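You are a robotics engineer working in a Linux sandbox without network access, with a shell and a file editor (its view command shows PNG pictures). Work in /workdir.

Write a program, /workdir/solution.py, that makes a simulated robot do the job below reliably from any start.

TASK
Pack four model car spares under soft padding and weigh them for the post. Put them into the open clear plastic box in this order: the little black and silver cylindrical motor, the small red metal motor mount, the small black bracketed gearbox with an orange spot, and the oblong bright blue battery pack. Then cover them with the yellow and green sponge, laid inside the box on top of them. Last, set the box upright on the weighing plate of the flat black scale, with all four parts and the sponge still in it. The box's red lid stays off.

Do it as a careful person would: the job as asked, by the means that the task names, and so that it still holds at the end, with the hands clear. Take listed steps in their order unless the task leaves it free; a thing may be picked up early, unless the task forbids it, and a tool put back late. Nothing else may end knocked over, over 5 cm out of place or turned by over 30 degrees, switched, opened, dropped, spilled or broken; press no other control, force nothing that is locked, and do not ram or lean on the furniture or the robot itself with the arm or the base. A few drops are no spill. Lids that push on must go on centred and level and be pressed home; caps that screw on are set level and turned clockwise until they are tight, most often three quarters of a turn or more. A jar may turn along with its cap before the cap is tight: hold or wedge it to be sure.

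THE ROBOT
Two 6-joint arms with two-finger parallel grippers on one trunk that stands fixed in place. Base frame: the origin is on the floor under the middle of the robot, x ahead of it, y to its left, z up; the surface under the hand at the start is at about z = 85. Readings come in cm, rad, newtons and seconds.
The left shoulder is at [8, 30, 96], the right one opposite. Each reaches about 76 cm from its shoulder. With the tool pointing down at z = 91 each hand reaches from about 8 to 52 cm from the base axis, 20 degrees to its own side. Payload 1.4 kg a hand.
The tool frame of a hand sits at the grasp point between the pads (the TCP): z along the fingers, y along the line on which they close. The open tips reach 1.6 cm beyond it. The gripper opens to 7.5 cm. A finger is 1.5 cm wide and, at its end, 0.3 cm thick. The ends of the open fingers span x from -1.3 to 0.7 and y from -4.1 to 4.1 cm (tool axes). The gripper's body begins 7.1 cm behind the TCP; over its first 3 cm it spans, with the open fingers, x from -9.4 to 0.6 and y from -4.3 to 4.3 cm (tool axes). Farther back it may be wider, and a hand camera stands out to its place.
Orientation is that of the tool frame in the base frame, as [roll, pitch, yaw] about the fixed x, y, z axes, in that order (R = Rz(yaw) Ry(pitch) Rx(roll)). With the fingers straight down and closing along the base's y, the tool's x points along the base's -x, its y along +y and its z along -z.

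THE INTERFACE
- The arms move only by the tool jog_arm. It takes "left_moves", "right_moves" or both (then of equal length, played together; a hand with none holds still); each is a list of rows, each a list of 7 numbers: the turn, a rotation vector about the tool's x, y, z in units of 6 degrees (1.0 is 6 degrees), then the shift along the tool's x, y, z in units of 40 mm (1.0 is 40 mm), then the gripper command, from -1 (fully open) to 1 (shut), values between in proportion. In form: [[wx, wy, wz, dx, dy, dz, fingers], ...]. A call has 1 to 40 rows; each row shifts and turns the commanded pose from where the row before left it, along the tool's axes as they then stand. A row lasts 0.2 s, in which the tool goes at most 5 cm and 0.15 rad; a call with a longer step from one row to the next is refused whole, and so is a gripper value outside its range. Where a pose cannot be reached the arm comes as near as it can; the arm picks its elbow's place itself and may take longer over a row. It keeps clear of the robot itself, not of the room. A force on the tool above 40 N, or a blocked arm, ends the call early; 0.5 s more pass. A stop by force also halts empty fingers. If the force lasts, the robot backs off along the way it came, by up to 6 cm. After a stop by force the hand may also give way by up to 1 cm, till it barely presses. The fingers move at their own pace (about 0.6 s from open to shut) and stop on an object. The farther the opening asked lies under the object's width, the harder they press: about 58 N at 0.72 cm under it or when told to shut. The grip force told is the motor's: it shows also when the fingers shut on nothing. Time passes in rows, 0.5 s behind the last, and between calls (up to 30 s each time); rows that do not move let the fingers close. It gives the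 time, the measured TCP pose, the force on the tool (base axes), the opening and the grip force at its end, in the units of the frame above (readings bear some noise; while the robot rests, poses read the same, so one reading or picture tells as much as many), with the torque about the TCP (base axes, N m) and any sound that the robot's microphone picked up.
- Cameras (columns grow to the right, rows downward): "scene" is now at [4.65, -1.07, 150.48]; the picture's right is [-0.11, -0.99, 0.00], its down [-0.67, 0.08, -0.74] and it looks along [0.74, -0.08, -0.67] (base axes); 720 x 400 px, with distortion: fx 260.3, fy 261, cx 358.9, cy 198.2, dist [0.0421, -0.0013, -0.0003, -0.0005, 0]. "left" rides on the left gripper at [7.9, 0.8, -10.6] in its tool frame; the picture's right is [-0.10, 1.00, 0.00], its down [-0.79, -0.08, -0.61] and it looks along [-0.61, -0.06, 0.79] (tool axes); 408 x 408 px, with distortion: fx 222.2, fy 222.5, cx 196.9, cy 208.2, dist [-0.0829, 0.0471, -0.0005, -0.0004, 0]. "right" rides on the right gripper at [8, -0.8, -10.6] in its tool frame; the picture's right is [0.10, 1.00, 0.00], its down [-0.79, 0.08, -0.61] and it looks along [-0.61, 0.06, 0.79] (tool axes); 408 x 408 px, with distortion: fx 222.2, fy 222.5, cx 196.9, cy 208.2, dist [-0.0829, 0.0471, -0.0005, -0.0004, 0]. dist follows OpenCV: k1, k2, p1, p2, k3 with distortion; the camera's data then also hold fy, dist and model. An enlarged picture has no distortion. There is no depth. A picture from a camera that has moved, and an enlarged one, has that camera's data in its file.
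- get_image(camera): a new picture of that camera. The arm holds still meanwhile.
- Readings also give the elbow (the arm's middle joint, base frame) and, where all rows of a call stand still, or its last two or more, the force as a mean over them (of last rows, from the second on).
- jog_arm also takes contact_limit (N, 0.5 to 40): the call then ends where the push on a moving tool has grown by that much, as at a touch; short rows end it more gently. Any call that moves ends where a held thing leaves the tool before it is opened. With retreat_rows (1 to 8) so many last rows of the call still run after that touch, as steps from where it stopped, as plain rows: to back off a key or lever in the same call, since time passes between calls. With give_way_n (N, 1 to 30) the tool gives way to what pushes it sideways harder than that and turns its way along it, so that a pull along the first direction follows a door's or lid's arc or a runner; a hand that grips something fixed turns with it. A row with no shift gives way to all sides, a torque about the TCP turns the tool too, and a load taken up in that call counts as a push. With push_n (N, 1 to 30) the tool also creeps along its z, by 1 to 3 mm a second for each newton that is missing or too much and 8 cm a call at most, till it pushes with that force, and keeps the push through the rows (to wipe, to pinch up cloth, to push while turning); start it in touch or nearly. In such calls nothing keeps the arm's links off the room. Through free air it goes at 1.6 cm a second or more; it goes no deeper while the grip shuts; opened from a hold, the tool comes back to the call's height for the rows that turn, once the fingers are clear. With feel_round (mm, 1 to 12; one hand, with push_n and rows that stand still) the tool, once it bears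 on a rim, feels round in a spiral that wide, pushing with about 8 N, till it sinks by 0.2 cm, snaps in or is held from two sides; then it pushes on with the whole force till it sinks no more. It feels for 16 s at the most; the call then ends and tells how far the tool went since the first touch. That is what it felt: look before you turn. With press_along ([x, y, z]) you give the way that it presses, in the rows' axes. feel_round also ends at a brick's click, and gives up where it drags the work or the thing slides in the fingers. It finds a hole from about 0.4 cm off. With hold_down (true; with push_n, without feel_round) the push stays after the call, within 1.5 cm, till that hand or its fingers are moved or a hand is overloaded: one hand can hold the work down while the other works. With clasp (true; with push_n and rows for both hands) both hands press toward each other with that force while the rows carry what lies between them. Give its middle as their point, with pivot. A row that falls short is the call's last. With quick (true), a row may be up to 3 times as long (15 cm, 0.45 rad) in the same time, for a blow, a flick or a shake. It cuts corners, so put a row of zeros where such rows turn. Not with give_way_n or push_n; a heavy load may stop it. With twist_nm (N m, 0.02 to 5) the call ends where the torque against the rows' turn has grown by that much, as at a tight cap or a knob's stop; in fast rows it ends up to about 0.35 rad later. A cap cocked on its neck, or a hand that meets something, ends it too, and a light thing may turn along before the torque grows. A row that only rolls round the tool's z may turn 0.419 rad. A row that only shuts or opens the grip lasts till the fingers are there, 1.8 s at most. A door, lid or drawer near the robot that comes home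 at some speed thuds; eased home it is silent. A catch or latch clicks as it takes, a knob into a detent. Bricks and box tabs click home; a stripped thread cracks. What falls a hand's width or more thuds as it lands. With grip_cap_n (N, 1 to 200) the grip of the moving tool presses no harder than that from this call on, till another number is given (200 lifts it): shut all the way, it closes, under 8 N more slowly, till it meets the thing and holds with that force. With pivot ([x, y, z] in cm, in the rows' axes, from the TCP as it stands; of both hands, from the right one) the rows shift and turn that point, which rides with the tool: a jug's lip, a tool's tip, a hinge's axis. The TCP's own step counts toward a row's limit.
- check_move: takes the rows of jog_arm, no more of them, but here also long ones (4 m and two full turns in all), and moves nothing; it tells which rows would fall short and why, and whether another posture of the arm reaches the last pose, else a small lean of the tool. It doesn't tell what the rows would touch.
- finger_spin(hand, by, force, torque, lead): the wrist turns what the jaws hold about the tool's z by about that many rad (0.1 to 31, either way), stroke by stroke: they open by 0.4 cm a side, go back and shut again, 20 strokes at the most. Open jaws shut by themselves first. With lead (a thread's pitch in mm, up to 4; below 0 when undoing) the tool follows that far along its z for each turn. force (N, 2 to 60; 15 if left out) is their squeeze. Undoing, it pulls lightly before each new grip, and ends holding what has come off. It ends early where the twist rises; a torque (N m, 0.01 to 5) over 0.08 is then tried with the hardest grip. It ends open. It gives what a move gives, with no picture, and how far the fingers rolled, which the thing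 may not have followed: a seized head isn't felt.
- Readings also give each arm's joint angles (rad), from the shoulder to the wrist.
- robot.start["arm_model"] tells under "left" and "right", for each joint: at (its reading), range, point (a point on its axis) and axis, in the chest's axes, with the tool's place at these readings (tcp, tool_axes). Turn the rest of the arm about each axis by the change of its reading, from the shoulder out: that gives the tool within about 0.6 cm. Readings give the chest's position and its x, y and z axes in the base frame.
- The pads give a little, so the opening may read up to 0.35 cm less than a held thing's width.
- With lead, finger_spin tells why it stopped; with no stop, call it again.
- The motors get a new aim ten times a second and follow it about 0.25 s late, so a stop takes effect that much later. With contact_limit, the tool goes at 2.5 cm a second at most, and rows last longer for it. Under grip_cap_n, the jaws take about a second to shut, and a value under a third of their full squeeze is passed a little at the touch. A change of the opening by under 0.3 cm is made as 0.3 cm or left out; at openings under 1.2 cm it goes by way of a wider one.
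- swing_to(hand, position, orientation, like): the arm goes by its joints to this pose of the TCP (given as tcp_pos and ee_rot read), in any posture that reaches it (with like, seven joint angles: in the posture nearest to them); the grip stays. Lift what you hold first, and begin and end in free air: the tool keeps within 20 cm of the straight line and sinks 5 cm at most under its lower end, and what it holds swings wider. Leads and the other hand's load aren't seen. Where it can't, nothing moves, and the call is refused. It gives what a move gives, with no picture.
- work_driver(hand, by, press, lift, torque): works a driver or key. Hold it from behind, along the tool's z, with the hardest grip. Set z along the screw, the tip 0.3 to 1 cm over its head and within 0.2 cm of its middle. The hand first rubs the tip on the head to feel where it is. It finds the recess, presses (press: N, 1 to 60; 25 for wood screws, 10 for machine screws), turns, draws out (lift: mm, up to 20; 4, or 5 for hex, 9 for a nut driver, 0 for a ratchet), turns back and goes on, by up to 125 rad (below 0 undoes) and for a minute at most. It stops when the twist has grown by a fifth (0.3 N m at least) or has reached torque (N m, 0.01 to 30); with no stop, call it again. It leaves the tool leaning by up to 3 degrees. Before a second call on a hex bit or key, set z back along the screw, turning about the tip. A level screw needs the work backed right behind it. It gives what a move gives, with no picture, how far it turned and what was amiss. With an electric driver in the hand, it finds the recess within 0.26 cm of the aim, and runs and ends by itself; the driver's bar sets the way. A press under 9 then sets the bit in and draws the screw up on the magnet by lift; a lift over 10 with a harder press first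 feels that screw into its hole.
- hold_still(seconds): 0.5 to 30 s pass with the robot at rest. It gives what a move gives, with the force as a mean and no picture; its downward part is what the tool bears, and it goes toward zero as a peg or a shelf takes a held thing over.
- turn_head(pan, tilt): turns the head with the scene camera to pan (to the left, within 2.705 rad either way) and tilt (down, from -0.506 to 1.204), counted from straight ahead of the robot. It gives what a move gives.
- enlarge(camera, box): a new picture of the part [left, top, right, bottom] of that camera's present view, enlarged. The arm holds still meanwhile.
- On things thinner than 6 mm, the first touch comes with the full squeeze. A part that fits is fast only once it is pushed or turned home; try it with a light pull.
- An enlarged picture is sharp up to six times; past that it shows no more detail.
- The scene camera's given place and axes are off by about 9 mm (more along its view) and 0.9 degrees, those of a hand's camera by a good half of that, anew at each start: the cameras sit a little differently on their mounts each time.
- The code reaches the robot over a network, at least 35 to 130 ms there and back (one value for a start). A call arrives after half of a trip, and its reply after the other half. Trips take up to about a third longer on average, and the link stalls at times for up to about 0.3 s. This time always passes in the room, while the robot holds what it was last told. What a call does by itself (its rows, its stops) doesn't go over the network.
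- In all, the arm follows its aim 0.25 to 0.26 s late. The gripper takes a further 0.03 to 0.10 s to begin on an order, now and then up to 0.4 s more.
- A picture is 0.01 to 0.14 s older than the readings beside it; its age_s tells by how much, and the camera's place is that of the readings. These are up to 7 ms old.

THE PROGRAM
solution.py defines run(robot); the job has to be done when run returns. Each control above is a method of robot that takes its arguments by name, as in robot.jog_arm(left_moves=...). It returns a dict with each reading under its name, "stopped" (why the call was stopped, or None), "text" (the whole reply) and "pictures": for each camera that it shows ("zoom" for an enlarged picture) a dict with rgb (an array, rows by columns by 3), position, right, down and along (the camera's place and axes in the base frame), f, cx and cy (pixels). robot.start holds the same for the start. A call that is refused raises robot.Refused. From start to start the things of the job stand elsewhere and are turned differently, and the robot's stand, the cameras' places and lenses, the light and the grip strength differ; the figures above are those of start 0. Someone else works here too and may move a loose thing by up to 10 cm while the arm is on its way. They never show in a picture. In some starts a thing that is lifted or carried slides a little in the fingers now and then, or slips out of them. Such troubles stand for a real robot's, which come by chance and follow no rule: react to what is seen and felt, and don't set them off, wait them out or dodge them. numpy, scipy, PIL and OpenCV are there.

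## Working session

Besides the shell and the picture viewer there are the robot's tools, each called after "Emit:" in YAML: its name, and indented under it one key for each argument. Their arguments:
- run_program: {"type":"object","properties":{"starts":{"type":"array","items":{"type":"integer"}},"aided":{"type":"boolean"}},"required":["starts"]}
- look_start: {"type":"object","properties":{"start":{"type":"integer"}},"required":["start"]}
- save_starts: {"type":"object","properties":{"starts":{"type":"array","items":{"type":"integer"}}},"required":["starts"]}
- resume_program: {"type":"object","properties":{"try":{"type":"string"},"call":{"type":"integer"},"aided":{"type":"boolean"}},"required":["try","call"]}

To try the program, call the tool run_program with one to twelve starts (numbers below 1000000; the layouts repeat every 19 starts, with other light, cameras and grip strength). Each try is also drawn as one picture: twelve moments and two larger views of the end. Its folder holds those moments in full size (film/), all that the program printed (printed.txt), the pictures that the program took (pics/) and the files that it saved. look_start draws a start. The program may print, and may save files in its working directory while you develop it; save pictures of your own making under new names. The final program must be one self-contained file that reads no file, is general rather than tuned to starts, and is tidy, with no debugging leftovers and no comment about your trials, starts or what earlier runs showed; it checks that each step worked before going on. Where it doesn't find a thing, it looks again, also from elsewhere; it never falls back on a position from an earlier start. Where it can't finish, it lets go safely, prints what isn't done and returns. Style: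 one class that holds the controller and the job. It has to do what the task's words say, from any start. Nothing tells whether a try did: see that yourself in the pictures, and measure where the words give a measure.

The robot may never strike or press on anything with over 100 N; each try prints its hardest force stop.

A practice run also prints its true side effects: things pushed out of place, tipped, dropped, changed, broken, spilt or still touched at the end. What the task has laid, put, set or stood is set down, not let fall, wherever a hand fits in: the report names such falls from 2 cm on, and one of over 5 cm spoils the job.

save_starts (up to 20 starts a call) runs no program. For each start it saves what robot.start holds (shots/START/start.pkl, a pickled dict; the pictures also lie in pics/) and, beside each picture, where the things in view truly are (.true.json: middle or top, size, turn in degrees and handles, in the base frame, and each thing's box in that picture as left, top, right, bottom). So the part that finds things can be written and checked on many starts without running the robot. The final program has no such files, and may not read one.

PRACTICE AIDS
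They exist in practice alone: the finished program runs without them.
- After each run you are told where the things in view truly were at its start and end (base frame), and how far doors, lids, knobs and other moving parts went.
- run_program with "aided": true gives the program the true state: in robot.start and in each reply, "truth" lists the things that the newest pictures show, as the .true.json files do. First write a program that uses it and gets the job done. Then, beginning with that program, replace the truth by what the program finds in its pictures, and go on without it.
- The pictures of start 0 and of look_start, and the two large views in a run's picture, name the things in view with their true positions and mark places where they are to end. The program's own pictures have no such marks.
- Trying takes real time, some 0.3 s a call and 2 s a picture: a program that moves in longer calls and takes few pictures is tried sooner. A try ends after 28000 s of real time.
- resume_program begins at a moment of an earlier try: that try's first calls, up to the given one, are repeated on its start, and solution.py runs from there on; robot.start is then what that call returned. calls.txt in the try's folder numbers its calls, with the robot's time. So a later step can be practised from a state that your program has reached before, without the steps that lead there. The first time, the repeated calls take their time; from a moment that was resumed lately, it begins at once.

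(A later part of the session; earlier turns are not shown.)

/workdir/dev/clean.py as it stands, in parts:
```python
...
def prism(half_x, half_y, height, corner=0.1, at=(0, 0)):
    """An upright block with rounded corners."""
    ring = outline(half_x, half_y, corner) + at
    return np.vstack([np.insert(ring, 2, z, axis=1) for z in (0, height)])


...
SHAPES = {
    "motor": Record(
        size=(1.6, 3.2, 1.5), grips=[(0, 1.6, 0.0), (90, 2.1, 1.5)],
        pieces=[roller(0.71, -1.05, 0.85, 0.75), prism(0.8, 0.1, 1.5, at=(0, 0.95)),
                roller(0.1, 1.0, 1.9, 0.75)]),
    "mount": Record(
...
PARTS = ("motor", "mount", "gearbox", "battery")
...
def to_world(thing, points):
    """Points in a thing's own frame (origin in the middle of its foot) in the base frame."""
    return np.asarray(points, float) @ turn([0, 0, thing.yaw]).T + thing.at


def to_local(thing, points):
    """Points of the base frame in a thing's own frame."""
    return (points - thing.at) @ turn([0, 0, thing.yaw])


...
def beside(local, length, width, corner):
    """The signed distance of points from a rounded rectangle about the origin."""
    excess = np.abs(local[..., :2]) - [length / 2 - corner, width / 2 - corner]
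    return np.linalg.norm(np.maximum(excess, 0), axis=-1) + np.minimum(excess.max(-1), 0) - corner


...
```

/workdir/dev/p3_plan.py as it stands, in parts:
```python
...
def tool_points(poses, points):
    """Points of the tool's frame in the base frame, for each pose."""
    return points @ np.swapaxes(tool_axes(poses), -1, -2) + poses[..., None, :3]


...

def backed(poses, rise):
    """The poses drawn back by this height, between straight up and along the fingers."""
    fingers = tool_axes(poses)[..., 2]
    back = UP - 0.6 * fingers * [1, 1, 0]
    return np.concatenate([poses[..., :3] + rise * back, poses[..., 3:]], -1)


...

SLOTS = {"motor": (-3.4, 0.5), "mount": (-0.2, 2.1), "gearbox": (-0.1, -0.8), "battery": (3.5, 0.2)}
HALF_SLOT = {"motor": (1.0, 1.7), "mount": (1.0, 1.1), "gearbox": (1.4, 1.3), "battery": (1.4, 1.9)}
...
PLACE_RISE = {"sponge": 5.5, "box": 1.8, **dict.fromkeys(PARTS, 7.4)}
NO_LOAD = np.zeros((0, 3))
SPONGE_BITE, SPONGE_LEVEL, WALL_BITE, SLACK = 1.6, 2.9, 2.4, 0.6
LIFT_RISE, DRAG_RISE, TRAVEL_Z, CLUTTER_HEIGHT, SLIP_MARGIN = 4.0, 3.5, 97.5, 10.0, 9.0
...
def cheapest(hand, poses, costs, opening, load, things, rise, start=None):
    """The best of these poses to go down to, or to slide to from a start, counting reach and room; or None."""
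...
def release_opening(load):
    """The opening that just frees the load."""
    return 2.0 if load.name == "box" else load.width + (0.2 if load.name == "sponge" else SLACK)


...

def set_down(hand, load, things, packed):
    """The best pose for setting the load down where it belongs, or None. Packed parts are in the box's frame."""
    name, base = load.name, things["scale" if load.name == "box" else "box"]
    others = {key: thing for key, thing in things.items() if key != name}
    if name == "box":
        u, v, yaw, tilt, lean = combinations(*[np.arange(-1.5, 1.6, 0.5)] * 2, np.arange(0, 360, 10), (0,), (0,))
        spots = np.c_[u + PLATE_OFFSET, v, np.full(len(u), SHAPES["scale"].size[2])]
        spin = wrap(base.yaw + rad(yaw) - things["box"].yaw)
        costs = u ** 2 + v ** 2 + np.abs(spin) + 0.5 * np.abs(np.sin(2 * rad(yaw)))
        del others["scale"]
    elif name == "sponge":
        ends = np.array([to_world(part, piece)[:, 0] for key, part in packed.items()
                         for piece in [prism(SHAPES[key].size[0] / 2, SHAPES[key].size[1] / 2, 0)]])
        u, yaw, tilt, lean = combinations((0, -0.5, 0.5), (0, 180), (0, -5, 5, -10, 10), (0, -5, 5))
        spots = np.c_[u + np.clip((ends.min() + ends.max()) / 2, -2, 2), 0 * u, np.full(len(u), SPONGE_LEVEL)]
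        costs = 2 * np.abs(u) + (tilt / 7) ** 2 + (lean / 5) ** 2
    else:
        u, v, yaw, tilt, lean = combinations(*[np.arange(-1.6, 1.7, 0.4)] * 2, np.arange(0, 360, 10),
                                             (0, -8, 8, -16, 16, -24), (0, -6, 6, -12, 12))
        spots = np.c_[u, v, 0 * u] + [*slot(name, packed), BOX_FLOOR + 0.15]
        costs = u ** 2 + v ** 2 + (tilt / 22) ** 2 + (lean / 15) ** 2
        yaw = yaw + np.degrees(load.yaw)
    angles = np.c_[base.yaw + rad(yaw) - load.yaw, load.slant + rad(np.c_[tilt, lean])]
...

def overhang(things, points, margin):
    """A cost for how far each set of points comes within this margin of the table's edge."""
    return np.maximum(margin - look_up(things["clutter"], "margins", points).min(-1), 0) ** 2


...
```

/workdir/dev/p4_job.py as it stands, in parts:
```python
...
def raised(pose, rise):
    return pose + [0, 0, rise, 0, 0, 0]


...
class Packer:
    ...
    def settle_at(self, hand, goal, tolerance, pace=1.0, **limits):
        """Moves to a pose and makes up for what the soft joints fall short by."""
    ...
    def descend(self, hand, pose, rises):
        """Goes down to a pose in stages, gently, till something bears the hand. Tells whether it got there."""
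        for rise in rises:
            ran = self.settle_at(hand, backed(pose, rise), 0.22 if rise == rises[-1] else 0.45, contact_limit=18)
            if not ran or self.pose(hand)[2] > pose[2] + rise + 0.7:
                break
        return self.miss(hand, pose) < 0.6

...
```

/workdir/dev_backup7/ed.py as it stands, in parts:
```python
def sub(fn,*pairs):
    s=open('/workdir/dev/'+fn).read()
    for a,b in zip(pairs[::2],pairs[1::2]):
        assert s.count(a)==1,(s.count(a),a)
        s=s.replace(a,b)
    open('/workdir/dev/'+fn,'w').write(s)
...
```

```bash
cd /workdir; sed -n 1300,1575p solution.py; ls runs | tail -70 | tr '\n' ' '; cat dev/sumry.py; cat dev/p9_dev.py
```

```text
        return {wanted[column]: fits[index, wanted[column]]
                for index, column in zip(*linear_sum_assignment(merits, maximize=True)) if merits[index, column]}

    def see_packed(self, views, name):
        """The part as these views show it on the box's floor, or None."""
        box = self.things["box"]
        others = {key: placed(box, self.packed[key]) if key in self.packed else self.things[key]
                  for key in PARTS if key != name and key in {**self.packed, **self.things}}
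        return find_packed(views, box, name, others)

    def see_cover(self, views):
        """The sponge as these views show it inside the box, or None. One that rests on the rim is noted as a thing."""
        box = self.things["box"]
        cover = find_cover(views, box, SPONGE_TOP)
        self.sponge_sunk = cover and (self.sponge_sunk or lies_flat(cover))
        if cover and not self.sponge_sunk:
            self.things["sponge"] = placed(box, find_cover(views, box, PERCHED_TOP) or cover)
        return cover if self.sponge_sunk else None

    def is_placed(self, name, laid=None):
        """Tells whether the head sees the thing where it belongs, and notes where the packed things lie.

        A part that is hidden by the rim counts as packed if it was laid there and the box has stayed."""
        box = self.things.get("box")
        if name == "box":
            scale = self.things.get("scale")
            return bool(box and scale and np.linalg.norm(to_local(scale, box.at)[:2] - [PLATE_OFFSET, 0]) < 2.2)
        self.packed.pop(name, None)
        if not box or name in self.things and not laid:
            return False
        views = [self.zoom(box.at + 2 * UP, 36)]
        thing = self.see_cover(views) if name == "sponge" else self.see_packed(views, name)
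        if not thing and name in PARTS and laid and name not in self.things:
            thing = laid if np.linalg.norm(laid.box.at - box.at) < 1.5 else None
        if thing:
            self.packed[name] = thing
            self.things.pop(name, None)
        for earlier in PARTS[:PARTS.index(name)] if name in PARTS else ():
            self.packed[earlier] = self.see_packed(views, earlier) or self.packed[earlier]
        return bool(thing)

    # ---- handling

    def refit(self, view, name):
        """The thing as this view shows it, if it is still at its last known place."""
        old = self.things[name]
        if name == "box":
            new, play = fit_box([view], old.at, 2.5, [old.yaw]), 2.5
        else:
            new, play = fit_small([view], self.table, self.things, name, old.at, [old.yaw]), 1.5
        still = new.score > STILL_SCORE[name] and np.abs(new.at - old.at).max() < play
        return changed(old, at=new.at) if still else None

    def vantage(self, hand, name, hover):
        """The pose over a thing, or one near it if the hand's camera could not see the thing well from there."""
        length, width, height = SHAPES[name].size
        top = to_world(self.things[name], np.insert(outline(length / 2, width / 2, width / 3), 2, height, axis=1))
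        return viewpoint(hand, top, self.things, hover).pose

    def descend(self, hand, pose, rises):
        """Goes down to a pose in stages, gently, till something bears the hand. Tells whether it got there."""
        for rise in rises:
            ran = self.settle_at(hand, backed(pose, rise), 0.22 if rise == rises[-1] else 0.45, contact_limit=18)
            if not ran or self.pose(hand)[2] > pose[2] + rise + 0.7:
                break
        return self.miss(hand, pose) < 0.6

    def holds(self, hand):
        """Whether the load still keeps the fingers apart."""
        least = {"box": 0.1, "sponge": 1.5}.get(hand.load.name, 0.6)
        return self.width(hand) > least

    def inspect(self, hand, name, hover):
        """Takes the hand over a thing, and gives the thing as its camera sees it, or None.

        If that camera misses the thing, the head has to see it at the same place once more."""
        old = self.things[name]
        confirmed = np.linalg.norm(self.missed.pop(name, np.inf) - old.at) < 0.8
        if not self.travel(hand, self.vantage(hand, name, None if confirmed else hover)):
            return None
        new = self.refit(self.look(hand), name)
        if not new and not confirmed:
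            self.missed[name] = old.at
            return None
        return new or old

    def pick(self, name, plan):
        """Takes the thing up, and tells whether the hand holds it."""
        hand, old, rise = plan.hand, self.things[name], PICK_RISE[name]
        hand.opening = FULL_OPENING if name == "box" else plan.opening
        new = self.inspect(hand, name, backed(plan.pose, LOOK_RISE))
        if not new:
            return False
        hand.opening, hover, matched = plan.opening, backed(carried(plan.pose, old, new), rise), hand.matched
        if self.miss(hand, hover) > 2.5:
            self.travel(hand, hover, TABLE + 11)
            self.look(hand)
            if hand.matched and not matched:  # the hand's first sighting was off by what has now been corrected
                new = old
        self.things[name], pose = new, carried(plan.pose, old, new)
        if self.descend(hand, pose, (2.8, 1.4, 0)):
            self.set_fingers(hand, 0.0, grip_cap_n=GRIP_FORCE[name])
            hand.load = load_of(name, new, self.pose(hand), plan.width)
            if name == "sponge":
                self.sponge_sunk = not on_table(new) and not self.holds(hand)
            if self.holds(hand):
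                self.withdraw(hand, lift_off(hand, hand.load, self.things), 1.0 if name == "box" else 1.8)
                if self.holds(hand):
                    return True
        hand.load = None
        self.set_fingers(hand, plan.opening)
        self.withdraw(hand, backed(np.r_[self.pose(hand)[:2], pose[2:]], rise), 2.0)
        return False

    def aim_at_box(self, hand):
        """Carries the load over the box. Gives the pose for setting it down there, or None."""
        name, start, confirmed = hand.load.name, self.pose(hand), False
        for _ in range(TRIES):
            old, place = self.things["box"], set_down(hand, hand.load, self.things, self.packed)
            if place is None:
                return None
            self.carry(hand, self.vantage(hand, "box", backed(place.pose, PLACE_RISE[name])))
            if not self.holds(hand):
                return None
            new = self.refit(self.look(hand), "box") or confirmed and old
            if new:
                self.things["box"] = new
                pose = carried(place.pose, old, new)
                self.carry(hand, backed(pose, PLACE_RISE[name]))
                return pose
            self.carry(hand, start)
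            new = self.find_box([self.zoom(WORK_MIDDLE, 100)])
            if new is None:
                return None
            self.things["box"], confirmed = new, np.linalg.norm(new.at - old.at) < 1
        return None

    def aim_at_scale(self, hand):
        """Carries the box over the scale. Gives the pose for setting it down there, or None."""
        scale, place = self.things["scale"], set_down(hand, hand.load, self.things, self.packed)
        if place is None:
            return None
        self.carry(hand, backed(place.pose, PLACE_RISE["box"]))
        view = stitch([self.zoom(scale.at, 60)], scale.at[:2] - 18, scale.at[:2] + 18, 8)
        bare = grown(bare_table(view), -1) & grown(silhouette(view, "scale", scale), -1.4 * view.per_cm)
        return None if bare.sum() > 6 * view.per_cm ** 2 else place.pose

    def carry(self, hand, goal):
        """Takes the load to a pose without letting it sink under the higher of the way's two ends."""
        if hand.load.name == "box":
            self.settle_at(hand, goal, 0.8, 1.3)
        elif self.miss(hand, goal) > 0.8:
            self.travel(hand, goal, max(goal[2], self.pose(hand)[2] - 0.5), 2.2)

    def release(self, hand, pose):
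        """Lets go and draws the fingers out.

        Fingers that meet the box's walls would lift it: they ease off, and open further a little higher up."""
        load, hand.load = hand.load, None
        opening = FULL_OPENING if load.name == "sponge" else release_opening(load)
        for _ in range(4):
            self.set_fingers(hand, opening)
            if self.width(hand) < opening - 0.1:
                self.set_fingers(hand, self.width(hand) - 0.32)
            if self.width(hand) > load.width + SLACK - 0.1:
                break
            self.shrug(hand)
        self.withdraw(hand, backed(pose, max(PLACE_RISE[load.name], 4.5)), 1.2)
        self.set_fingers(hand, FULL_OPENING)

    def put(self, hand):
        """Sets the load down at its place, or back where it was. Gives its pose in the box's frame, or None."""
        load = hand.load
        for fall in (1.1, 1.4, 1.8):  # how far over its place it may be held up
            pose = self.aim_at_scale(hand) if load.name == "box" else self.aim_at_box(hand)
            if pose is None or not self.holds(hand):
                break
            self.descend(hand, pose, (-0.2,) if load.name == "box" else (3.0, 1.4, 0))
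            box, now, held = self.things["box"], self.pose(hand), self.holds(hand)
            if now[2] < pose[2] + fall or not held:
                self.release(hand, pose)
                corners = tool_points(now, load.corners)
                laid = Record(at=np.r_[corners.mean(0)[:2], corners[:, 2].min()], yaw=now[3] + load.yaw, box=box)
                return inside_box(box, laid) if held else None
            self.withdraw(hand, backed(pose, PLACE_RISE[load.name]), 1.2)
        self.put_aside(hand, load.source)
        return None

    def put_aside(self, hand, pose):
        """Sets the load down on the table."""
        if self.holds(hand):
            self.carry(hand, backed(pose, PICK_RISE[hand.load.name]))
            self.descend(hand, pose, (1.4, 0))
            self.release(hand, pose)
        hand.load = None

    def fetch_box(self, plan):
        """Stands the box at a handier place on the table."""
        if self.pick("box", plan):
            place = plan.destination(plan.hand, plan.hand.load, self.things, self.packed) or plan.place
            self.put_aside(plan.hand, place.pose)
            self.things["box"] = plan.box
        self.park(plan.hand)

    def draw_nearer(self, name, plan):
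        """Presses the fingertips on a thing that cannot be gripped where it lies, and slides it to a better place."""
        hand, hover = plan.hand, backed(plan.pose, DRAG_RISE)
        if self.inspect(hand, name, hover):
            hand.opening = plan.opening
            if self.travel(hand, hover, TABLE + 11) and self.settle_at(hand, raised(plan.pose, 1.2), 0.3):
                self.move(hand, raised(plan.pose, -PRESS_DEPTH), 0.8)
                self.move(hand, np.r_[plan.end[:2], self.pose(hand)[2], plan.end[3:]], 0.8)
            self.withdraw(hand, backed(self.pose(hand), DRAG_RISE), 1.5)
        self.park(hand)

    def advance(self, name):
        """Takes a thing to its place or, if that cannot be done well, prepares the way. Tells how it was laid."""
        carry_plan = partial(plan_transfer, self.hands, name, packed=self.packed)
        drag_plan = partial(plan_drag, self.hands, name)
        plan, fetch, drag, laid = carry_plan(self.things), None, None, None
        if name != "box":
            awkward = not plan or plan.place.cost > TIGHT_COST[name]
            if awkward and grasp_options(self.hands, name, self.things, self.packed):
                fetch = plan_fetch(self.hands, self.things, self.packed, carry_plan)
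            if not plan and not fetch and on_table(self.things[name]):
                drag = drag_plan(self.things)
                fetch = not drag and plan_fetch(self.hands, self.things, self.packed, drag_plan)
        if fetch and (not plan or fetch.cost < plan.cost):
            self.fetch_box(fetch)
        elif plan:
            laid = self.put(plan.hand) if self.pick(name, plan) else None
            self.park(plan.hand)
        elif drag:
            self.draw_nearer(name, drag)
        else:
            raise RuntimeError(f"the {name} is out of reach")
        return laid

    def transfer(self, name):
        """Brings a thing to its place, trying again till the head sees it there."""
        laid = None
        for _ in range(TRIES):
            if self.is_placed(name, laid):
                return
            missing = [needed for needed in ("box", "scale" if name == "box" else name) if needed not in self.things]
            if missing:
                laid = self.search(missing[0])
            else:
                laid = self.advance(name)
                self.survey()
        if not self.is_placed(name, laid):
            raise RuntimeError(f"the {name} could not be brought to its place")

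    def let_go(self):
        """Puts back what a hand still holds, and takes the hands clear."""
        for hand in self.hands:
            with suppress(self.robot.Refused):
                if hand.load:
                    self.put_aside(hand, hand.load.source)
                self.park(hand)

    def run(self):
        """Does the steps in order. The last two come up again, as a check that they still hold."""
        steps = [*PARTS, "sponge", "box", "sponge", "box"]
        try:
            self.set_up()
            while steps:
                self.transfer(steps[0])
                steps.pop(0)
        except Exception as trouble:
            print(f"Not done: {', '.join(dict.fromkeys(steps))} ({trouble}).")
            self.let_go()


def run(robot):
    Packer(robot).run()
023_start198 023_start205 023_start208 023_start219 023_start223 023_start238 023_start242 023_start261 024_start223 025_start266 025_start267 025_start268 025_start269 025_start270 025_start271 025_start272 025_start273 025_start276 025_start280 026_start274 026_start275 026_start277 026_start278 026_start279 026_start281 026_start282 026_start283 026_start284 026_start299 027_start283 028_start299 029_start283 030_start299 031_start299 032_start285 032_start286 032_start288 032_start290 032_start292 032_start294 032_start295 032_start301 032_start303 032_start314 032_start318 032_start337 033_start1007 033_start1008 033_start1009 033_start1010 033_start1011 033_start1012 033_start1013 033_start1014 033_start1015 033_start1016 033_start1017 033_start1018 034_start1019 034_start1020 034_start1021 034_start1022 034_start1023 034_start1024 034_start1025 034_start1036 034_start1040 034_start1046 034_start1052 034_start1059 import re,glob,sys
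for d in sorted(glob.glob(f'/workdir/runs/{sys.argv[1]}*/dev.log')):
    L=open(d).read().split('\n'); ev=[]; step=''
    for l in L:
        m=re.match(r' *([\d.]+) +(.*)',l)
        if not m: continue
        t,s=m.groups(); t=t.split('.')[0]
        if s.startswith('TRANSFER'): step=s.split()[1][:3]
        for key,tag in (('pick -> False','PICKFAIL'),('put -> None','PUTNONE'),('DRAW_NEARER','drag'),('FETCH_BOX','fetch'),('SEARCH','SEARCH'),('descend -> False','descF'),('LET_GO','LETGO'),('register -> None','reg0'),('find_packed','fp0' if '-> None' in s else None),('find_cover','fc0' if '-> None' in s else None),('refit','moved' if 'MOVED' in s else None)):
            if s.startswith(key) and tag: ev.append(f'{step}:{tag}@{t}')
        if re.search(r'\] (force|contact|block|held|slip|[A-Za-z]{4,})',s) and s.startswith('move'): ev.append(f'{step}:stop@{t}')
        if s.startswith('fingers 0.0') and step=='spo': ev.append('w'+re.search(r'w([\d.]+)',s).group(1))
        if s.startswith('find_cover -> ('): ev.append(re.search(r'\(.*\)',s).group(0).replace(',1.8 ',' '))
    print(d.split('/')[3],L[-2].split()[0],' '.join(ev),open(d.replace('dev.log','printed.txt')).read().strip()[:150])


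# ======== development logging (not part of the final program)
import pickle, time, traceback
np.set_printoptions(suppress=True, precision=2, linewidth=200)
_LOG = open('dev.log', 'w'); _PICS = []; _P = [None]; _TRUTH = {}
_NAMES = {'motor': 'brushless motor', 'mount': 'motor mount', 'gearbox': 'small bracketed gearbox', 'battery': 'small battery pack', 'sponge': 'sponge', 'box': 'food box', 'scale': 'scale'}
def _log(*a):
    print('%6.1f' % _P[0].state.get('time', 0), *a, file=_LOG, flush=True)
def _fmt(x):
    if isinstance(x, Record):
        if hasattr(x, 'at'): return '(%.2f,%.2f,%.1f y%.0f s%.2f%s)' % (*x.at, np.degrees(x.yaw), getattr(x, 'score', 0), ' sh%.2f' % x.shine if hasattr(x, 'shine') else '')
        if hasattr(x, 'side'): return x.name
        if hasattr(x, 'pose'): return '<cost %.1f %s %s>' % (x.cost, _fmt(x.pose), _fmt(getattr(x, 'hand', '')))
        if hasattr(x, 'rays'): return '<n%d rot %s shift %s>' % (len(x.rays), np.degrees(x.nudge[:3]), x.nudge[3:])
        if hasattr(x, 'logs'): return 'view'
        return 'rec'
    if isinstance(x, np.ndarray) and x.shape == (6,): return '[%.2f %.2f %.2f | %.0f %.0f %.0f]' % (*x[:3], *np.degrees(x[3:]))
    if isinstance(x, np.ndarray) and x.size > 8: return 'arr'
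    if isinstance(x, dict): return ' '.join(f'{k}:{_fmt(v)}' for k, v in x.items() if k != 'clutter')
    if isinstance(x, (list, tuple)): return '[' + ','.join(_fmt(v) for v in x) + ']'
    if isinstance(x, float): return '%.2f' % x
    return str(x)
def _wrap_fn(name, args=()):
    f = globals().get(name)
    if f is None: return
    def g(*a, **k):
        t = time.process_time(); r = f(*a, **k)
        _log('   ', name, *[_fmt(a[i]) for i in args], '->', _fmt(r), '%.1fs' % (time.process_time() - t)); return r
    globals()[name] = g
for _n, _a in (('register', ()), ('fit_box', (2,)), ('fit_small', (3,)), ('find_packed', (2,)), ('find_cover', ()), ('plan_fetch', ()), ('lift_off', ()), ('camera_shift', ()), ('find_scale', ()), ('find_sponge', ()), ('viewpoint', ()), ('plan_drag', (1,))): _wrap_fn(_n, _a)
_mv = make_view
def make_view(p):
    v = _mv(p); v.picture = p; return v
def _keep(tag, v):
    p = _P[0]
    _PICS.append(dict(tag=tag, time=p.state.get('time'), picture=v.picture, eye=v.eye, axes=v.axes, seen=np.packbits(v.seen > 0), table=p.table,
                      things={k: t for k, t in p.things.items() if k != 'clutter'}, packed=dict(p.packed), truth=dict(_TRUTH), step=getattr(p, '_step', None)))
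    _log('    pic', len(_PICS) - 1, tag)
def _wrap(name, before=False, after=None):
    f = getattr(Packer, name, None)
    if f is None: return
    def g(self, *a, **k):
        _P[0] = self
        if name == 'transfer': self._step = a[0]
        if before: _log(name.upper(), *[_fmt(x) for x in a])
        r = f(self, *a, **k)
        if after: after(self, r, *a, **k)
        elif before: _log(name, '->', _fmt(r))
        return r
    setattr(Packer, name, g)
def _after_move(self, r, hand, goal, *a, **k):
    p = self.pose(hand); e = p - goal; e[3:] = wrap(e[3:])
    _log('  move', hand.name[0], _fmt(goal), 'err', e[:3], np.degrees(e[3:]).round(1), 'w%.2f' % self.width(hand), 'F', np.round(self.state[hand.name + '_wrist_force']), self.state['stopped'] or '',
         *[l for l in self.state['text'].split('\n') if 'reach' in l or 'ound' in l or 'heard' in l])
def _after_call(self, r, *a, **k):
    for t in r.get('truth') or []: _TRUTH[t['name']] = t
def _truth():
    return ' '.join('%s(%.2f,%.2f,%.2f y%.0f)' % (k[:3], *_TRUTH[n]['centre'], _TRUTH[n].get('yaw', 0)) for k, n in _NAMES.items() if n in _TRUTH and 'centre' in _TRUTH[n])
for _n in ('transfer', 'pick', 'put', 'park', 'descend', 'draw_nearer', 'search', 'is_placed', 'let_go', 'put_aside', 'fetch_box', 'release', 'aim_at_box', 'aim_at_scale', 'inspect'): _wrap(_n, True)
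_wrap('move', after=_after_move)
_pt = plan_transfer
def plan_transfer(*a, **k):
    r = _pt(*a, **k)
    if a[2] is _P[0].things and len(a) < 5: _log('    plan_transfer', a[1], '->', _fmt(r))
    return r
_lg = Packer.let_go
def _let_go(self):
    _log(traceback.format_exc()[-900:]); _lg(self)
Packer.let_go = _let_go
_wrap('set_fingers', after=lambda s, r, h, o, **k: _log('  fingers', o, k, '-> w%.2f' % s.width(h), 'grip', s.state[h.name + '_gripper_force'], 'pose', _fmt(s.pose(h)), 'F', np.round(s.state[h.name + '_wrist_force']), s.state['stopped'] or ''))
_wrap('zoom', after=lambda s, r, p, h: _keep('zoom%d' % h, r))
_wrap('look', after=lambda s, r, h: (_keep('look' + h.name[0] + ('H' if h.load else ''), r), _log('    bias', h.shift, np.degrees(h.twist), _truth())))
_wrap('refit', after=lambda s, r, v, n: _log('    refit', n, 'OK' if r else 'MOVED'))
_wrap('survey', after=lambda s, r, *a: _log('  survey', _fmt(s.things), '\n        truth', _truth()))
_wrap('set_up', after=lambda s, r: _log('head', np.degrees(s.head_fix[:3]), s.head_fix[3:], [(h.lens, h.shift, np.degrees(h.twist)) for h in s.hands]))
class _Spy:
    def __init__(s, r): s._r = r
    def __getattr__(s, n):
        f = getattr(s._r, n)
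        if n in ('get_image', 'enlarge'):
            def g(**k):
                r = f(**k)
                for t in r.get('truth') or []: _TRUTH[t['name']] = t
                return r
            return g
        return f
def run(robot):
    p = Packer(_Spy(robot)); _P[0] = p
    try: p.run()
    except Exception: _log(traceback.format_exc()); print(traceback.format_exc()[-600:])
    finally: pickle.dump(_PICS, open('pics.pkl', 'wb')); _log('END cpu %.0f' % time.process_time())
```

```bash
cd /workdir/dev; cp -r /workdir/dev /workdir/dev_backup8 2>/dev/null; cp /workdir/solution.py /workdir/solution_24of24.py
cat > cover.py <<'E'
"""share of each part's footprint under the sponge, from the truth logged after the sponge was laid"""
import re,glob,sys,numpy as np
sys.path.insert(0,'/workdir/dev')
import clean as C
from scipy.spatial import Delaunay
N={'mot':['motor','mount'],'gea':'gearbox','bat':'battery'}
def parse(l):
    out=[]
    for m in re.finditer(r'(\w+)\(([-\d.]+),([-\d.]+),([-\d.]+) y(-?\d+)\)',l): out.append((m.group(1),np.array([float(m.group(i)) for i in (2,3,4)]),float(m.group(5))))
    return out
g=np.stack(np.meshgrid(np.arange(-2.5,2.5,0.05),np.arange(-2.5,2.5,0.05)),-1).reshape(-1,2)
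FOOT={k:g[np.any([Delaunay(p[:,:2]+1e-6*np.random.rand(len(p),2)).find_simplex(g)>=0 for p in C.SHAPES[k].pieces],0)] for k in C.PARTS}
R=lambda a:np.array([[np.cos(a),-np.sin(a)],[np.sin(a),np.cos(a)]])
allv=[]
for pre in sys.argv[1:]:
  for d in sorted(glob.glob(f'/workdir/runs/{pre}*/dev.log')):
    L=open(d).read().split('\n')
    i=[k for k,l in enumerate(L) if 'TRANSFER box' in l]
    if not i: print(d,'no box step'); continue
    T=[l for l in L[:i[0]] if l.strip().startswith('truth')]
    P={n:(c,y) for n,c,y in parse(T[-1])}
    names=dict(motor='mot',mount='mou',gearbox='gea',battery='bat')
    if 'spo' not in P: continue
    sc,sy=P['spo']; bc,by=P['box']
    if sy==0: sy=by
    res=[];xs=[]
    for k,n in names.items():
        c,y=P[n]; pts=(FOOT[k]@R(np.radians(y)).T+c[:2]-sc[:2])@R(np.radians(sy))
        res.append((C.beside(pts,9,6,0.6)<0).mean()); xs.append(pts[:,0])
    loc=[((P[n][0][:2]-sc[:2])@R(np.radians(sy)))[0] for n in names.values()]
    xs=np.concatenate(xs); allv.append(min(res))
    print(d.split('/')[3],' '.join('%3.0f%%'%(100*r) for r in res),'len %.1f mid %+.1f'%(np.ptp(xs),(xs.min()+xs.max())/2*np.sign(loc[3])),'z',[round(P[n][0][2],1) for n in names.values()],sc[2])
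print('min share: mean %.2f worst %.2f, under 0.9: %d of %d'%(np.mean(allv),np.min(allv),np.sum(np.array(allv)<0.9),len(allv)))
E
python3 cover.py 025 026 032 | sed 's/np.float64//g'; sed -n 1020,1115p /workdir/solution.py
```

```text
025_start266 100% 100% 100%  86% len 9.3 mid +0.2 z [(86.2), (85.9), (86.0), (85.9)] 88.3
025_start267  80%  77% 100% 100% len 8.8 mid -0.5 z [(86.2), (85.9), (86.0), (85.9)] 88.3
025_start268 100% 100% 100%  95% len 9.2 mid +0.2 z [(86.2), (85.9), (86.0), (85.9)] 88.3
025_start269  86%  99% 100%  96% len 9.8 mid +0.1 z [(86.2), (85.9), (86.0), (85.9)] 88.3
025_start270 100% 100% 100%  96% len 9.4 mid +0.3 z [(86.2), (85.9), (86.0), (85.9)] 88.3
025_start271  87%  86% 100%  99% len 9.4 mid -0.1 z [(86.2), (85.9), (86.0), (85.9)] 88.3
025_start272  63% 100% 100%  99% len 9.9 mid -0.3 z [(86.2), (85.9), (86.0), (85.9)] 88.3
025_start273  74% 100% 100%  98% len 9.7 mid -0.1 z [(86.2), (85.9), (86.0), (85.9)] 88.3
025_start276  74% 100% 100%  69% len 11.6 mid +0.0 z [(86.2), (85.9), (86.0), (85.9)] 88.3
025_start280  31%  78% 100%  92% len 10.7 mid -1.0 z [(86.2), (85.9), (86.0), (85.9)] 88.1
026_start274  92% 100% 100%  93% len 9.7 mid +0.1 z [(86.2), (85.9), (86.0), (85.9)] 88.3
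026_start275  78% 100% 100% 100% len 9.3 mid -0.4 z [(86.2), (85.9), (86.0), (85.9)] 88.3
026_start277 100% 100% 100%  99% len 8.7 mid +0.2 z [(86.2), (85.9), (86.0), (85.9)] 88.3
026_start278  71% 100% 100% 100% len 9.7 mid -0.3 z [(86.2), (85.9), (86.0), (85.9)] 88.3
026_start279  97%  81% 100%  99% len 9.2 mid -0.0 z [(86.2), (85.9), (86.0), (85.9)] 88.3
026_start281 100% 100% 100%  86% len 9.1 mid +0.4 z [(86.2), (85.9), (86.0), (85.9)] 88.4
026_start282 100% 100% 100%  96% len 8.9 mid +0.2 z [(86.2), (85.9), (86.0), (85.9)] 88.3
026_start283  59% 100% 100% 100% len 9.6 mid -0.3 z [(86.2), (85.9), (86.0), (85.9)] 88.3
026_start284  96%  96% 100%  95% len 9.6 mid +0.1 z [(86.2), (85.9), (86.0), (85.9)] 88.3
026_start299  81% 100% 100%  92% len 10.7 mid -0.3 z [(86.2), (85.9), (86.0), (85.9)] 88.3
032_start285 100% 100% 100%  90% len 9.0 mid +0.4 z [(86.2), (85.9), (86.0), (85.9)] 88.3
032_start286  92%  97% 100% 100% len 9.0 mid -0.2 z [(86.2), (85.9), (86.0), (85.9)] 88.3
032_start288  97% 100% 100% 100% len 9.1 mid -0.1 z [(86.2), (85.9), (86.0), (85.9)] 88.3
032_start290 100%  92% 100% 100% len 8.9 mid -0.1 z [(86.2), (85.9), (86.0), (85.9)] 88.3
032_start292  74% 100% 100%  90% len 9.9 mid -0.1 z [(86.2), (85.9), (86.0), (85.9)] 88.3
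032_start294  85% 100% 100%  98% len 9.7 mid -0.1 z [(86.2), (85.9), (86.0), (85.9)] 88.3
032_start295  95% 100% 100% 100% len 9.7 mid -0.5 z [(86.2), (85.9), (86.0), (85.9)] 88.3
032_start301  94%  94% 100%  94% len 9.7 mid +0.1 z [(86.2), (85.9), (86.0), (85.9)] 88.3
032_start303  79% 100% 100% 100% len 8.8 mid -0.5 z [(86.2), (85.9), (86.0), (85.9)] 88.3
032_start314  71% 100% 100% 100% len 9.5 mid -1.1 z [(86.2), (85.9), (86.0), (85.9)] 88.3
032_start318  58% 100%  98%  96% len 10.9 mid -0.6 z [(86.2), (85.9), (86.0), (85.9)] 88.3
032_start337  63% 100% 100% 100% len 10.5 mid -0.8 z [(86.2), (85.9), (86.0), (85.9)] 88.3
min share: mean 0.81 worst 0.31, under 0.9: 20 of 32
        self.sponge_sunk = False  # whether it has been seen or felt to lie under the rim

    # ---- moving

    def call(self, control, **arguments):
        """Uses one of the robot's controls and keeps its readings."""
        reply = getattr(self.robot, control)(**arguments)
        self.state.update(reply)
        return reply

    def reading(self, hand):
        """The tool's position and axes as the motors tell them."""
        return (np.array(self.state[hand.name + "_tcp_pos"], float),
                Rotation.from_euler("xyz", self.state[hand.name + "_ee_rot"]).as_matrix())

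    def pose(self, hand):
        """Where the tool truly is, as far as its camera has shown."""
        position, axes = self.reading(hand)
        return tool_pose(position + hand.shift, skew(hand, position, axes) @ axes)

    def jog(self, hand, steps, **limits):
        """Plays rows of six numbers with the hand's opening, and tells whether they ran to their end."""
        rows = [[*map(float, step), 1 - 2 * hand.opening / FULL_OPENING] for step in steps]
        return all(not self.call("jog_arm", **{hand.name + "_moves": rows[first:first + 40]}, **limits)["stopped"]
                   for first in range(0, len(rows), 40))

    def move(self, hand, goal, pace=3.0, **limits):
        """Goes to a pose at about this many cm a row, easing in and out."""
        start = self.pose(hand)
        way = route(hand, start, goal, np.linspace(0, 1, 9))
        turns = Rotation.from_matrix(tool_axes(way))
        length = np.maximum(np.linalg.norm(np.diff(way[:, :3], axis=0), axis=1),
                            34 * (turns[:-1].inv() * turns[1:]).magnitude()).max() * 8
        times = np.linspace(0, 1, int(length / pace) + 2)
        position, axes = as_read(hand, route(hand, start, goal, times - 0.07 * np.sin(2 * np.pi * times)))
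        turns = Rotation.from_matrix(axes)
        steps = np.c_[(turns[:-1].inv() * turns[1:]).as_rotvec() / rad(6),
                      turns[:-1].inv().apply(np.diff(position, axis=0)) / 4]
        return self.jog(hand, steps, **limits)

    def miss(self, hand, goal):
        """How far the tool is from a pose, in cm; a tenth of a rad counts as half a cm."""
        error = self.pose(hand) - goal
        return max(np.linalg.norm(error[:3]), 5 * np.abs(wrap(error[3:])).max())

    def settle_at(self, hand, goal, tolerance, pace=1.0, **limits):
        """Moves to a pose and makes up for what the soft joints fall short by."""
        for _ in range(3):
            if not self.move(hand, goal, pace, **limits):
                return False
            if self.miss(hand, goal) < tolerance:
                break
        return True

    def shrug(self, hand):
        """Raises the tool a little by the shoulder alone: it lags, and the wrist would dip the fingers meanwhile."""
        start = self.pose(hand)
        for _ in range(3):
            self.move(hand, shrugged(hand, self.pose(hand), 2.0), 1.0)
            if self.pose(hand)[2] > start[2] + 0.3:
                break

    def withdraw(self, hand, goal, pace):
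        """Goes up to a pose from a touch."""
        self.shrug(hand)
        self.settle_at(hand, goal, 0.8, pace)

    def above(self, hand, pose, z):
        """The pose raised to this height, tilted and drawn in as far as the arm needs for that."""
        inward, tilt = combinations(np.arange(0, 25, 0.5), rad([0, 5, -5, 10, -10]))
        poses = np.tile(raised(pose, max(z - pose[2], 0)), (len(tilt), 1))
        poses[:, :2] -= np.outer(inward, [np.cos(bearing(hand, pose)), np.sin(bearing(hand, pose))])
        poses[:, 4] += tilt
        return poses[np.argmin(inward + 12 * np.abs(tilt) + 100 * (joint_room(hand, poses) < 0.03))]

    def travel(self, hand, goal, z=TRAVEL_Z, pace=3.0):
        """Goes to a pose by way of a height that clears the things on the table."""
        for pose in (self.above(hand, self.pose(hand), z), self.above(hand, goal, z), goal):
            if self.miss(hand, pose) > 0.6 and not self.move(hand, pose, pace):
                return False
        return True

    def park(self, hand):
        """Takes the hand out to its side, clear of the table and of the head's view."""
        hand.opening = FULL_OPENING
        self.travel(hand, np.array([22, hand.side * 55, 101, hand.side * rad(57), rad(10), 0]))

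    def set_fingers(self, hand, opening, **limits):
        hand.opening = opening
        self.jog(hand, np.zeros((4, 6)), **limits)

    def width(self, hand):
        return self.state[hand.name + "_grip_width"]

    # ---- seeing
```

```bash
cd /workdir/dev; grep -n "def find_packed" -A 42 p2_find.py; grep -n "def find_cover" -A 28 p2_find.py; cat ed.py; cat build.sh; grep -n "def tool_points" -A 5 p*.py
```

```text
205:def find_packed(views, box, name, others):
206-    """A part on the box's floor, in the box's frame, or None. The other things are not taken for it."""
207-    view = stitch(views, box.at[:2] - 11, box.at[:2] + 11, 16)
208-    free = paint(view, [to_world(box, prism(6.6, 3.0, 1.8, 1.8))]) & (view.seen > 0) & ~covered(view, others, 0.15)
209-    colours, direct = np.dstack([view.logs[..., 0], *hues(view.logs)]), within_rim(view, box, RIM_WIDTH)
210-    contrast = (colours - np.median(colours[direct], axis=0)) * np.where(direct[..., None], 1.0, [1.0, 2.0, 2.0])
211-    dark, red, blue = contrast[..., 0] < -0.38, contrast[..., 1] > 0.25, contrast[..., 2] < -0.2
212-    if name == "battery":
213-        mask = paint(view, [view.grid[blob] for blob in blobs(view, blue & free, 1.0, 18)])
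214-    else:
215-        mask = grown(grown(free & (red if name == "mount" else dark & ~blue), 3), -3)
216-    fit = fit_solid(view, name, mask, view.seen, box.at + BOX_FLOOR * UP, 7, rad(np.arange(0, 360, 15)))
217-    return inside_box(box, fit) if fit.score > 0.3 else None
218-
219-
220-def find_cover(views, box, top):
221-    """The sponge in or on the box with its top at this height, in the box's frame, or None."""
222-    view = stitch(views, box.at[:2] - 14, box.at[:2] + 14, 10, box.at[2] + top)
223-    red, yellow = hues(view.logs)
224-    mask = (red < 0.04) & (yellow > 0.1) | (yellow > 0.4) & (red < 0.8 * yellow)
225-    near = box.at + (top - SHAPES["sponge"].size[2]) * UP
226-    visible = within_rim(view, box, 0.7) | ~covered(view, {"box": box}) | mask
227-    fit = fit_solid(view, "sponge", mask, visible, near, 7, box.yaw + rad(np.arange(-88, 90, 8)))
228-    return inside_box(box, fit) if fit.score > 0.4 else None
229-
230-
231-def lies_flat(cover):
232-    """Whether the sponge, seen at this pose in the box's frame, fits between the walls."""
233-    return cover.score > 0.5 and abs(cover.at[0]) < 3.3 and abs(cover.at[1]) < 1.3 and abs(wrap(cover.yaw)) < rad(20)
234-
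235-
236-def clutter_map(view, visible):
237-    """How far each place on the table is from the things that have no part in the job, and from the edge."""
238-    other = grown(visible & ~bare_table(view), -0.3 * view.per_cm)
239-    other = np.any([np.zeros_like(other)] + blobs(view, other, 14, np.inf), 0)
240-    top = view.known & paint(view, [view.table + TABLE_THICKNESS * UP])  # without the faces under its edges
241-    gaps, within, beyond = (cv2.distanceTransform(free.astype(np.uint8), cv2.DIST_L2, 5) / view.per_cm
242-                            for free in (~other, top, ~top))
243-    return Record(gaps=gaps - 0.3, margins=within - beyond, origin=view.grid[0, 0, :2], per_cm=view.per_cm)
244-
220:def find_cover(views, box, top):
221-    """The sponge in or on the box with its top at this height, in the box's frame, or None."""
222-    view = stitch(views, box.at[:2] - 14, box.at[:2] + 14, 10, box.at[2] + top)
223-    red, yellow = hues(view.logs)
224-    mask = (red < 0.04) & (yellow > 0.1) | (yellow > 0.4) & (red < 0.8 * yellow)
225-    near = box.at + (top - SHAPES["sponge"].size[2]) * UP
226-    visible = within_rim(view, box, 0.7) | ~covered(view, {"box": box}) | mask
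227-    fit = fit_solid(view, "sponge", mask, visible, near, 7, box.yaw + rad(np.arange(-88, 90, 8)))
228-    return inside_box(box, fit) if fit.score > 0.4 else None
229-
230-
231-def lies_flat(cover):
232-    """Whether the sponge, seen at this pose in the box's frame, fits between the walls."""
233-    return cover.score > 0.5 and abs(cover.at[0]) < 3.3 and abs(cover.at[1]) < 1.3 and abs(wrap(cover.yaw)) < rad(20)
234-
235-
236-def clutter_map(view, visible):
237-    """How far each place on the table is from the things that have no part in the job, and from the edge."""
238-    other = grown(visible & ~bare_table(view), -0.3 * view.per_cm)
239-    other = np.any([np.zeros_like(other)] + blobs(view, other, 14, np.inf), 0)
240-    top = view.known & paint(view, [view.table + TABLE_THICKNESS * UP])  # without the faces under its edges
241-    gaps, within, beyond = (cv2.distanceTransform(free.astype(np.uint8), cv2.DIST_L2, 5) / view.per_cm
242-                            for free in (~other, top, ~top))
243-    return Record(gaps=gaps - 0.3, margins=within - beyond, origin=view.grid[0, 0, :2], per_cm=view.per_cm)
244-
def sub(fn,*pairs):
    s=open('/workdir/dev/'+fn).read()
    for a,b in zip(pairs[::2],pairs[1::2]):
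        assert s.count(a)==1,(s.count(a),a)
        s=s.replace(a,b)
    open('/workdir/dev/'+fn,'w').write(s)
def between(fn,a,b,new):
    s=open('/workdir/dev/'+fn).read(); assert s.count(a)==1,(s.count(a),a); i=s.index(a); j=s.index(b,i+1) if b else len(s)
    open('/workdir/dev/'+fn,'w').write(s[:i]+new+s[j:])
#!/bin/bash
cd /workdir/dev
cat p1_head.py p2_find.py p3_plan.py p4_job.py > clean.py
if [ "$1" = final ]; then cp clean.py ../solution.py; else cat clean.py p9_dev.py > ../solution.py; fi
python -m py_compile clean.py && (python -m pyflakes clean.py 2>/dev/null || true); wc -l clean.py
p3_plan.py:22:def tool_points(poses, points):
p3_plan.py-23-    """Points of the tool's frame in the base frame, for each pose."""
p3_plan.py-24-    return points @ np.swapaxes(tool_axes(poses), -1, -2) + poses[..., None, :3]
p3_plan.py-25-
p3_plan.py-26-
p3_plan.py-27-def wrist(hand, position, axes):
```

```bash
cd /workdir/dev; python3 - <<'E'
from ed import *
sub('p3_plan.py',
'''"mount": (-0.2, 2.1), "gearbox": (-0.1, -0.8)''','''"mount": (-0.2, 1.9), "gearbox": (-0.1, -0.8)''',
'''SPONGE_BITE, SPONGE_LEVEL, WALL_BITE, SLACK = 1.6, 2.9, 2.4, 0.6''','''SPONGE_BITE, SPONGE_LEVEL, WALL_BITE, SLACK, ROW_LENGTH = 1.6, 2.9, 2.4, 0.6, 8.2''',
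'''def set_down(hand, load, things, packed):''',
'''def row_of(packed):
    """How far along the box the corners of the packed parts lie."""
    return np.concatenate([to_world(part, prism(*np.divide(SHAPES[name].size, 2)))[:, 0]
                           for name, part in packed.items()])


def set_down(hand, load, things, packed):''',
'''        ends = np.array([to_world(part, piece)[:, 0] for key, part in packed.items()
                         for piece in [prism(SHAPES[key].size[0] / 2, SHAPES[key].size[1] / 2, 0)]])
''','''        row = row_of(packed)
''',
'''np.clip((ends.min() + ends.max()) / 2, -2, 2)''','''np.clip((row.min() + row.max()) / 2, -2, 2)''',
'''def overhang(things, points, margin):''',
'''def close_up(hand, pose, things, packed):
    """The pose to slide the last part to along the box's floor, so that the sponge reaches over the whole row."""
    box, load = things["box"], hand.load
    own, row = to_local(box, tool_points(pose, load.corners))[:, 0], row_of(packed)
    shifts = np.linspace(0, np.clip(np.ptp(np.r_[own, row]) - ROW_LENGTH, 0, 2.5), 9)
    along = np.sign(row.mean() - own.mean()) * np.array([np.cos(box.yaw), np.sin(box.yaw), 0, 0, 0, 0])
    best = cheapest(hand, raised(pose, 0.1) + np.outer(shifts, along), 2 * shifts[::-1], release_opening(load),
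                    load.corners, {"box": box}, PLACE_RISE[load.name])
    return best.pose if best else pose


def overhang(things, points, margin):''')
sub('p4_job.py',
'''            self.descend(hand, pose, (-0.2,) if load.name == "box" else (3.0, 1.4, 0))
            box, now''','''            down = self.descend(hand, pose, (-0.2,) if load.name == "box" else (3.0, 1.4, 0))
            if down and load.name == PARTS[-1]:
                pose = close_up(hand, pose, self.things, self.packed)
                self.settle_at(hand, pose, 0.3, 0.4, contact_limit=18)
            box, now''')
sub('p9_dev.py',"('plan_drag', (1,)))","('plan_drag', (1,)), ('close_up', (1,)))")
E
grep -n "^def raised" -B2 -A3 p*.py; ./build.sh
```

```text
p4_job.py-13-
p4_job.py-14-
p4_job.py:15:def raised(pose, rise):
p4_job.py-16-    return pose + [0, 0, rise, 0, 0, 0]
p4_job.py-17-
p4_job.py-18-
1594 clean.py
```

```bash
cd /workdir/dev; python3 - <<'E'
from ed import *
sub('p4_job.py','''def raised(pose, rise):
    return pose + [0, 0, rise, 0, 0, 0]


''','')
sub('p3_plan.py','''def backed(poses, rise):''','''def raised(pose, rise):
    return pose + [0, 0, rise, 0, 0, 0]


def backed(poses, rise):''')
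E
sed -n 1,22p p4_job.py; ./build.sh
```

```text
# ------------------------------------------------------------------------------------ the packer

CHART_LOW, CHART_HIGH = np.array([28.0, -58.0]), np.array([92.0, 50.0])
WORK_MIDDLE = np.array([55.0, -2.0, TABLE])
CHART_TILES = [[x, y, TABLE] for x, y in ((46, 20), (68, 22), (46, -24), (68, -26), (56, -2))]
SEARCH_PLACES = [[x, y, TABLE] for x, y in ((50, 16), (52, -22), (64, 20), (66, -18), (44, 34), (60, 0))]
LOOK_RISE, PRESS_DEPTH, TRIES = 7.8, 2.0, 10
READING_DOUBT = np.array([0.08] * 3 + [1.0] * 3)
POSTURE_DOUBTS = np.array([[0.006] * 3 + [0.5, 0.5, 0.2], [0.025] * 3 + [0.7, 0.7, 0.3]])
STILL_SCORE = {"box": 0.33, "sponge": 0.5, **dict.fromkeys(PARTS, 0.33)}
SHINE_WEIGHT = {"motor": 2.0, "gearbox": -2.0}
GRIP_FORCE = {"sponge": 8.0, "box": 200.0, **dict.fromkeys(PARTS, 25.0)}


def mounted(view, pose):
    """A view given in the tool's frame, in the base frame."""
    axes = tool_axes(pose)
    return changed(view, eye=pose[:3] + axes @ view.eye, axes=axes @ view.axes)


class Packer:
    """Moves the arms, keeps track of the things, and does the job step by step."""
1594 clean.py
```

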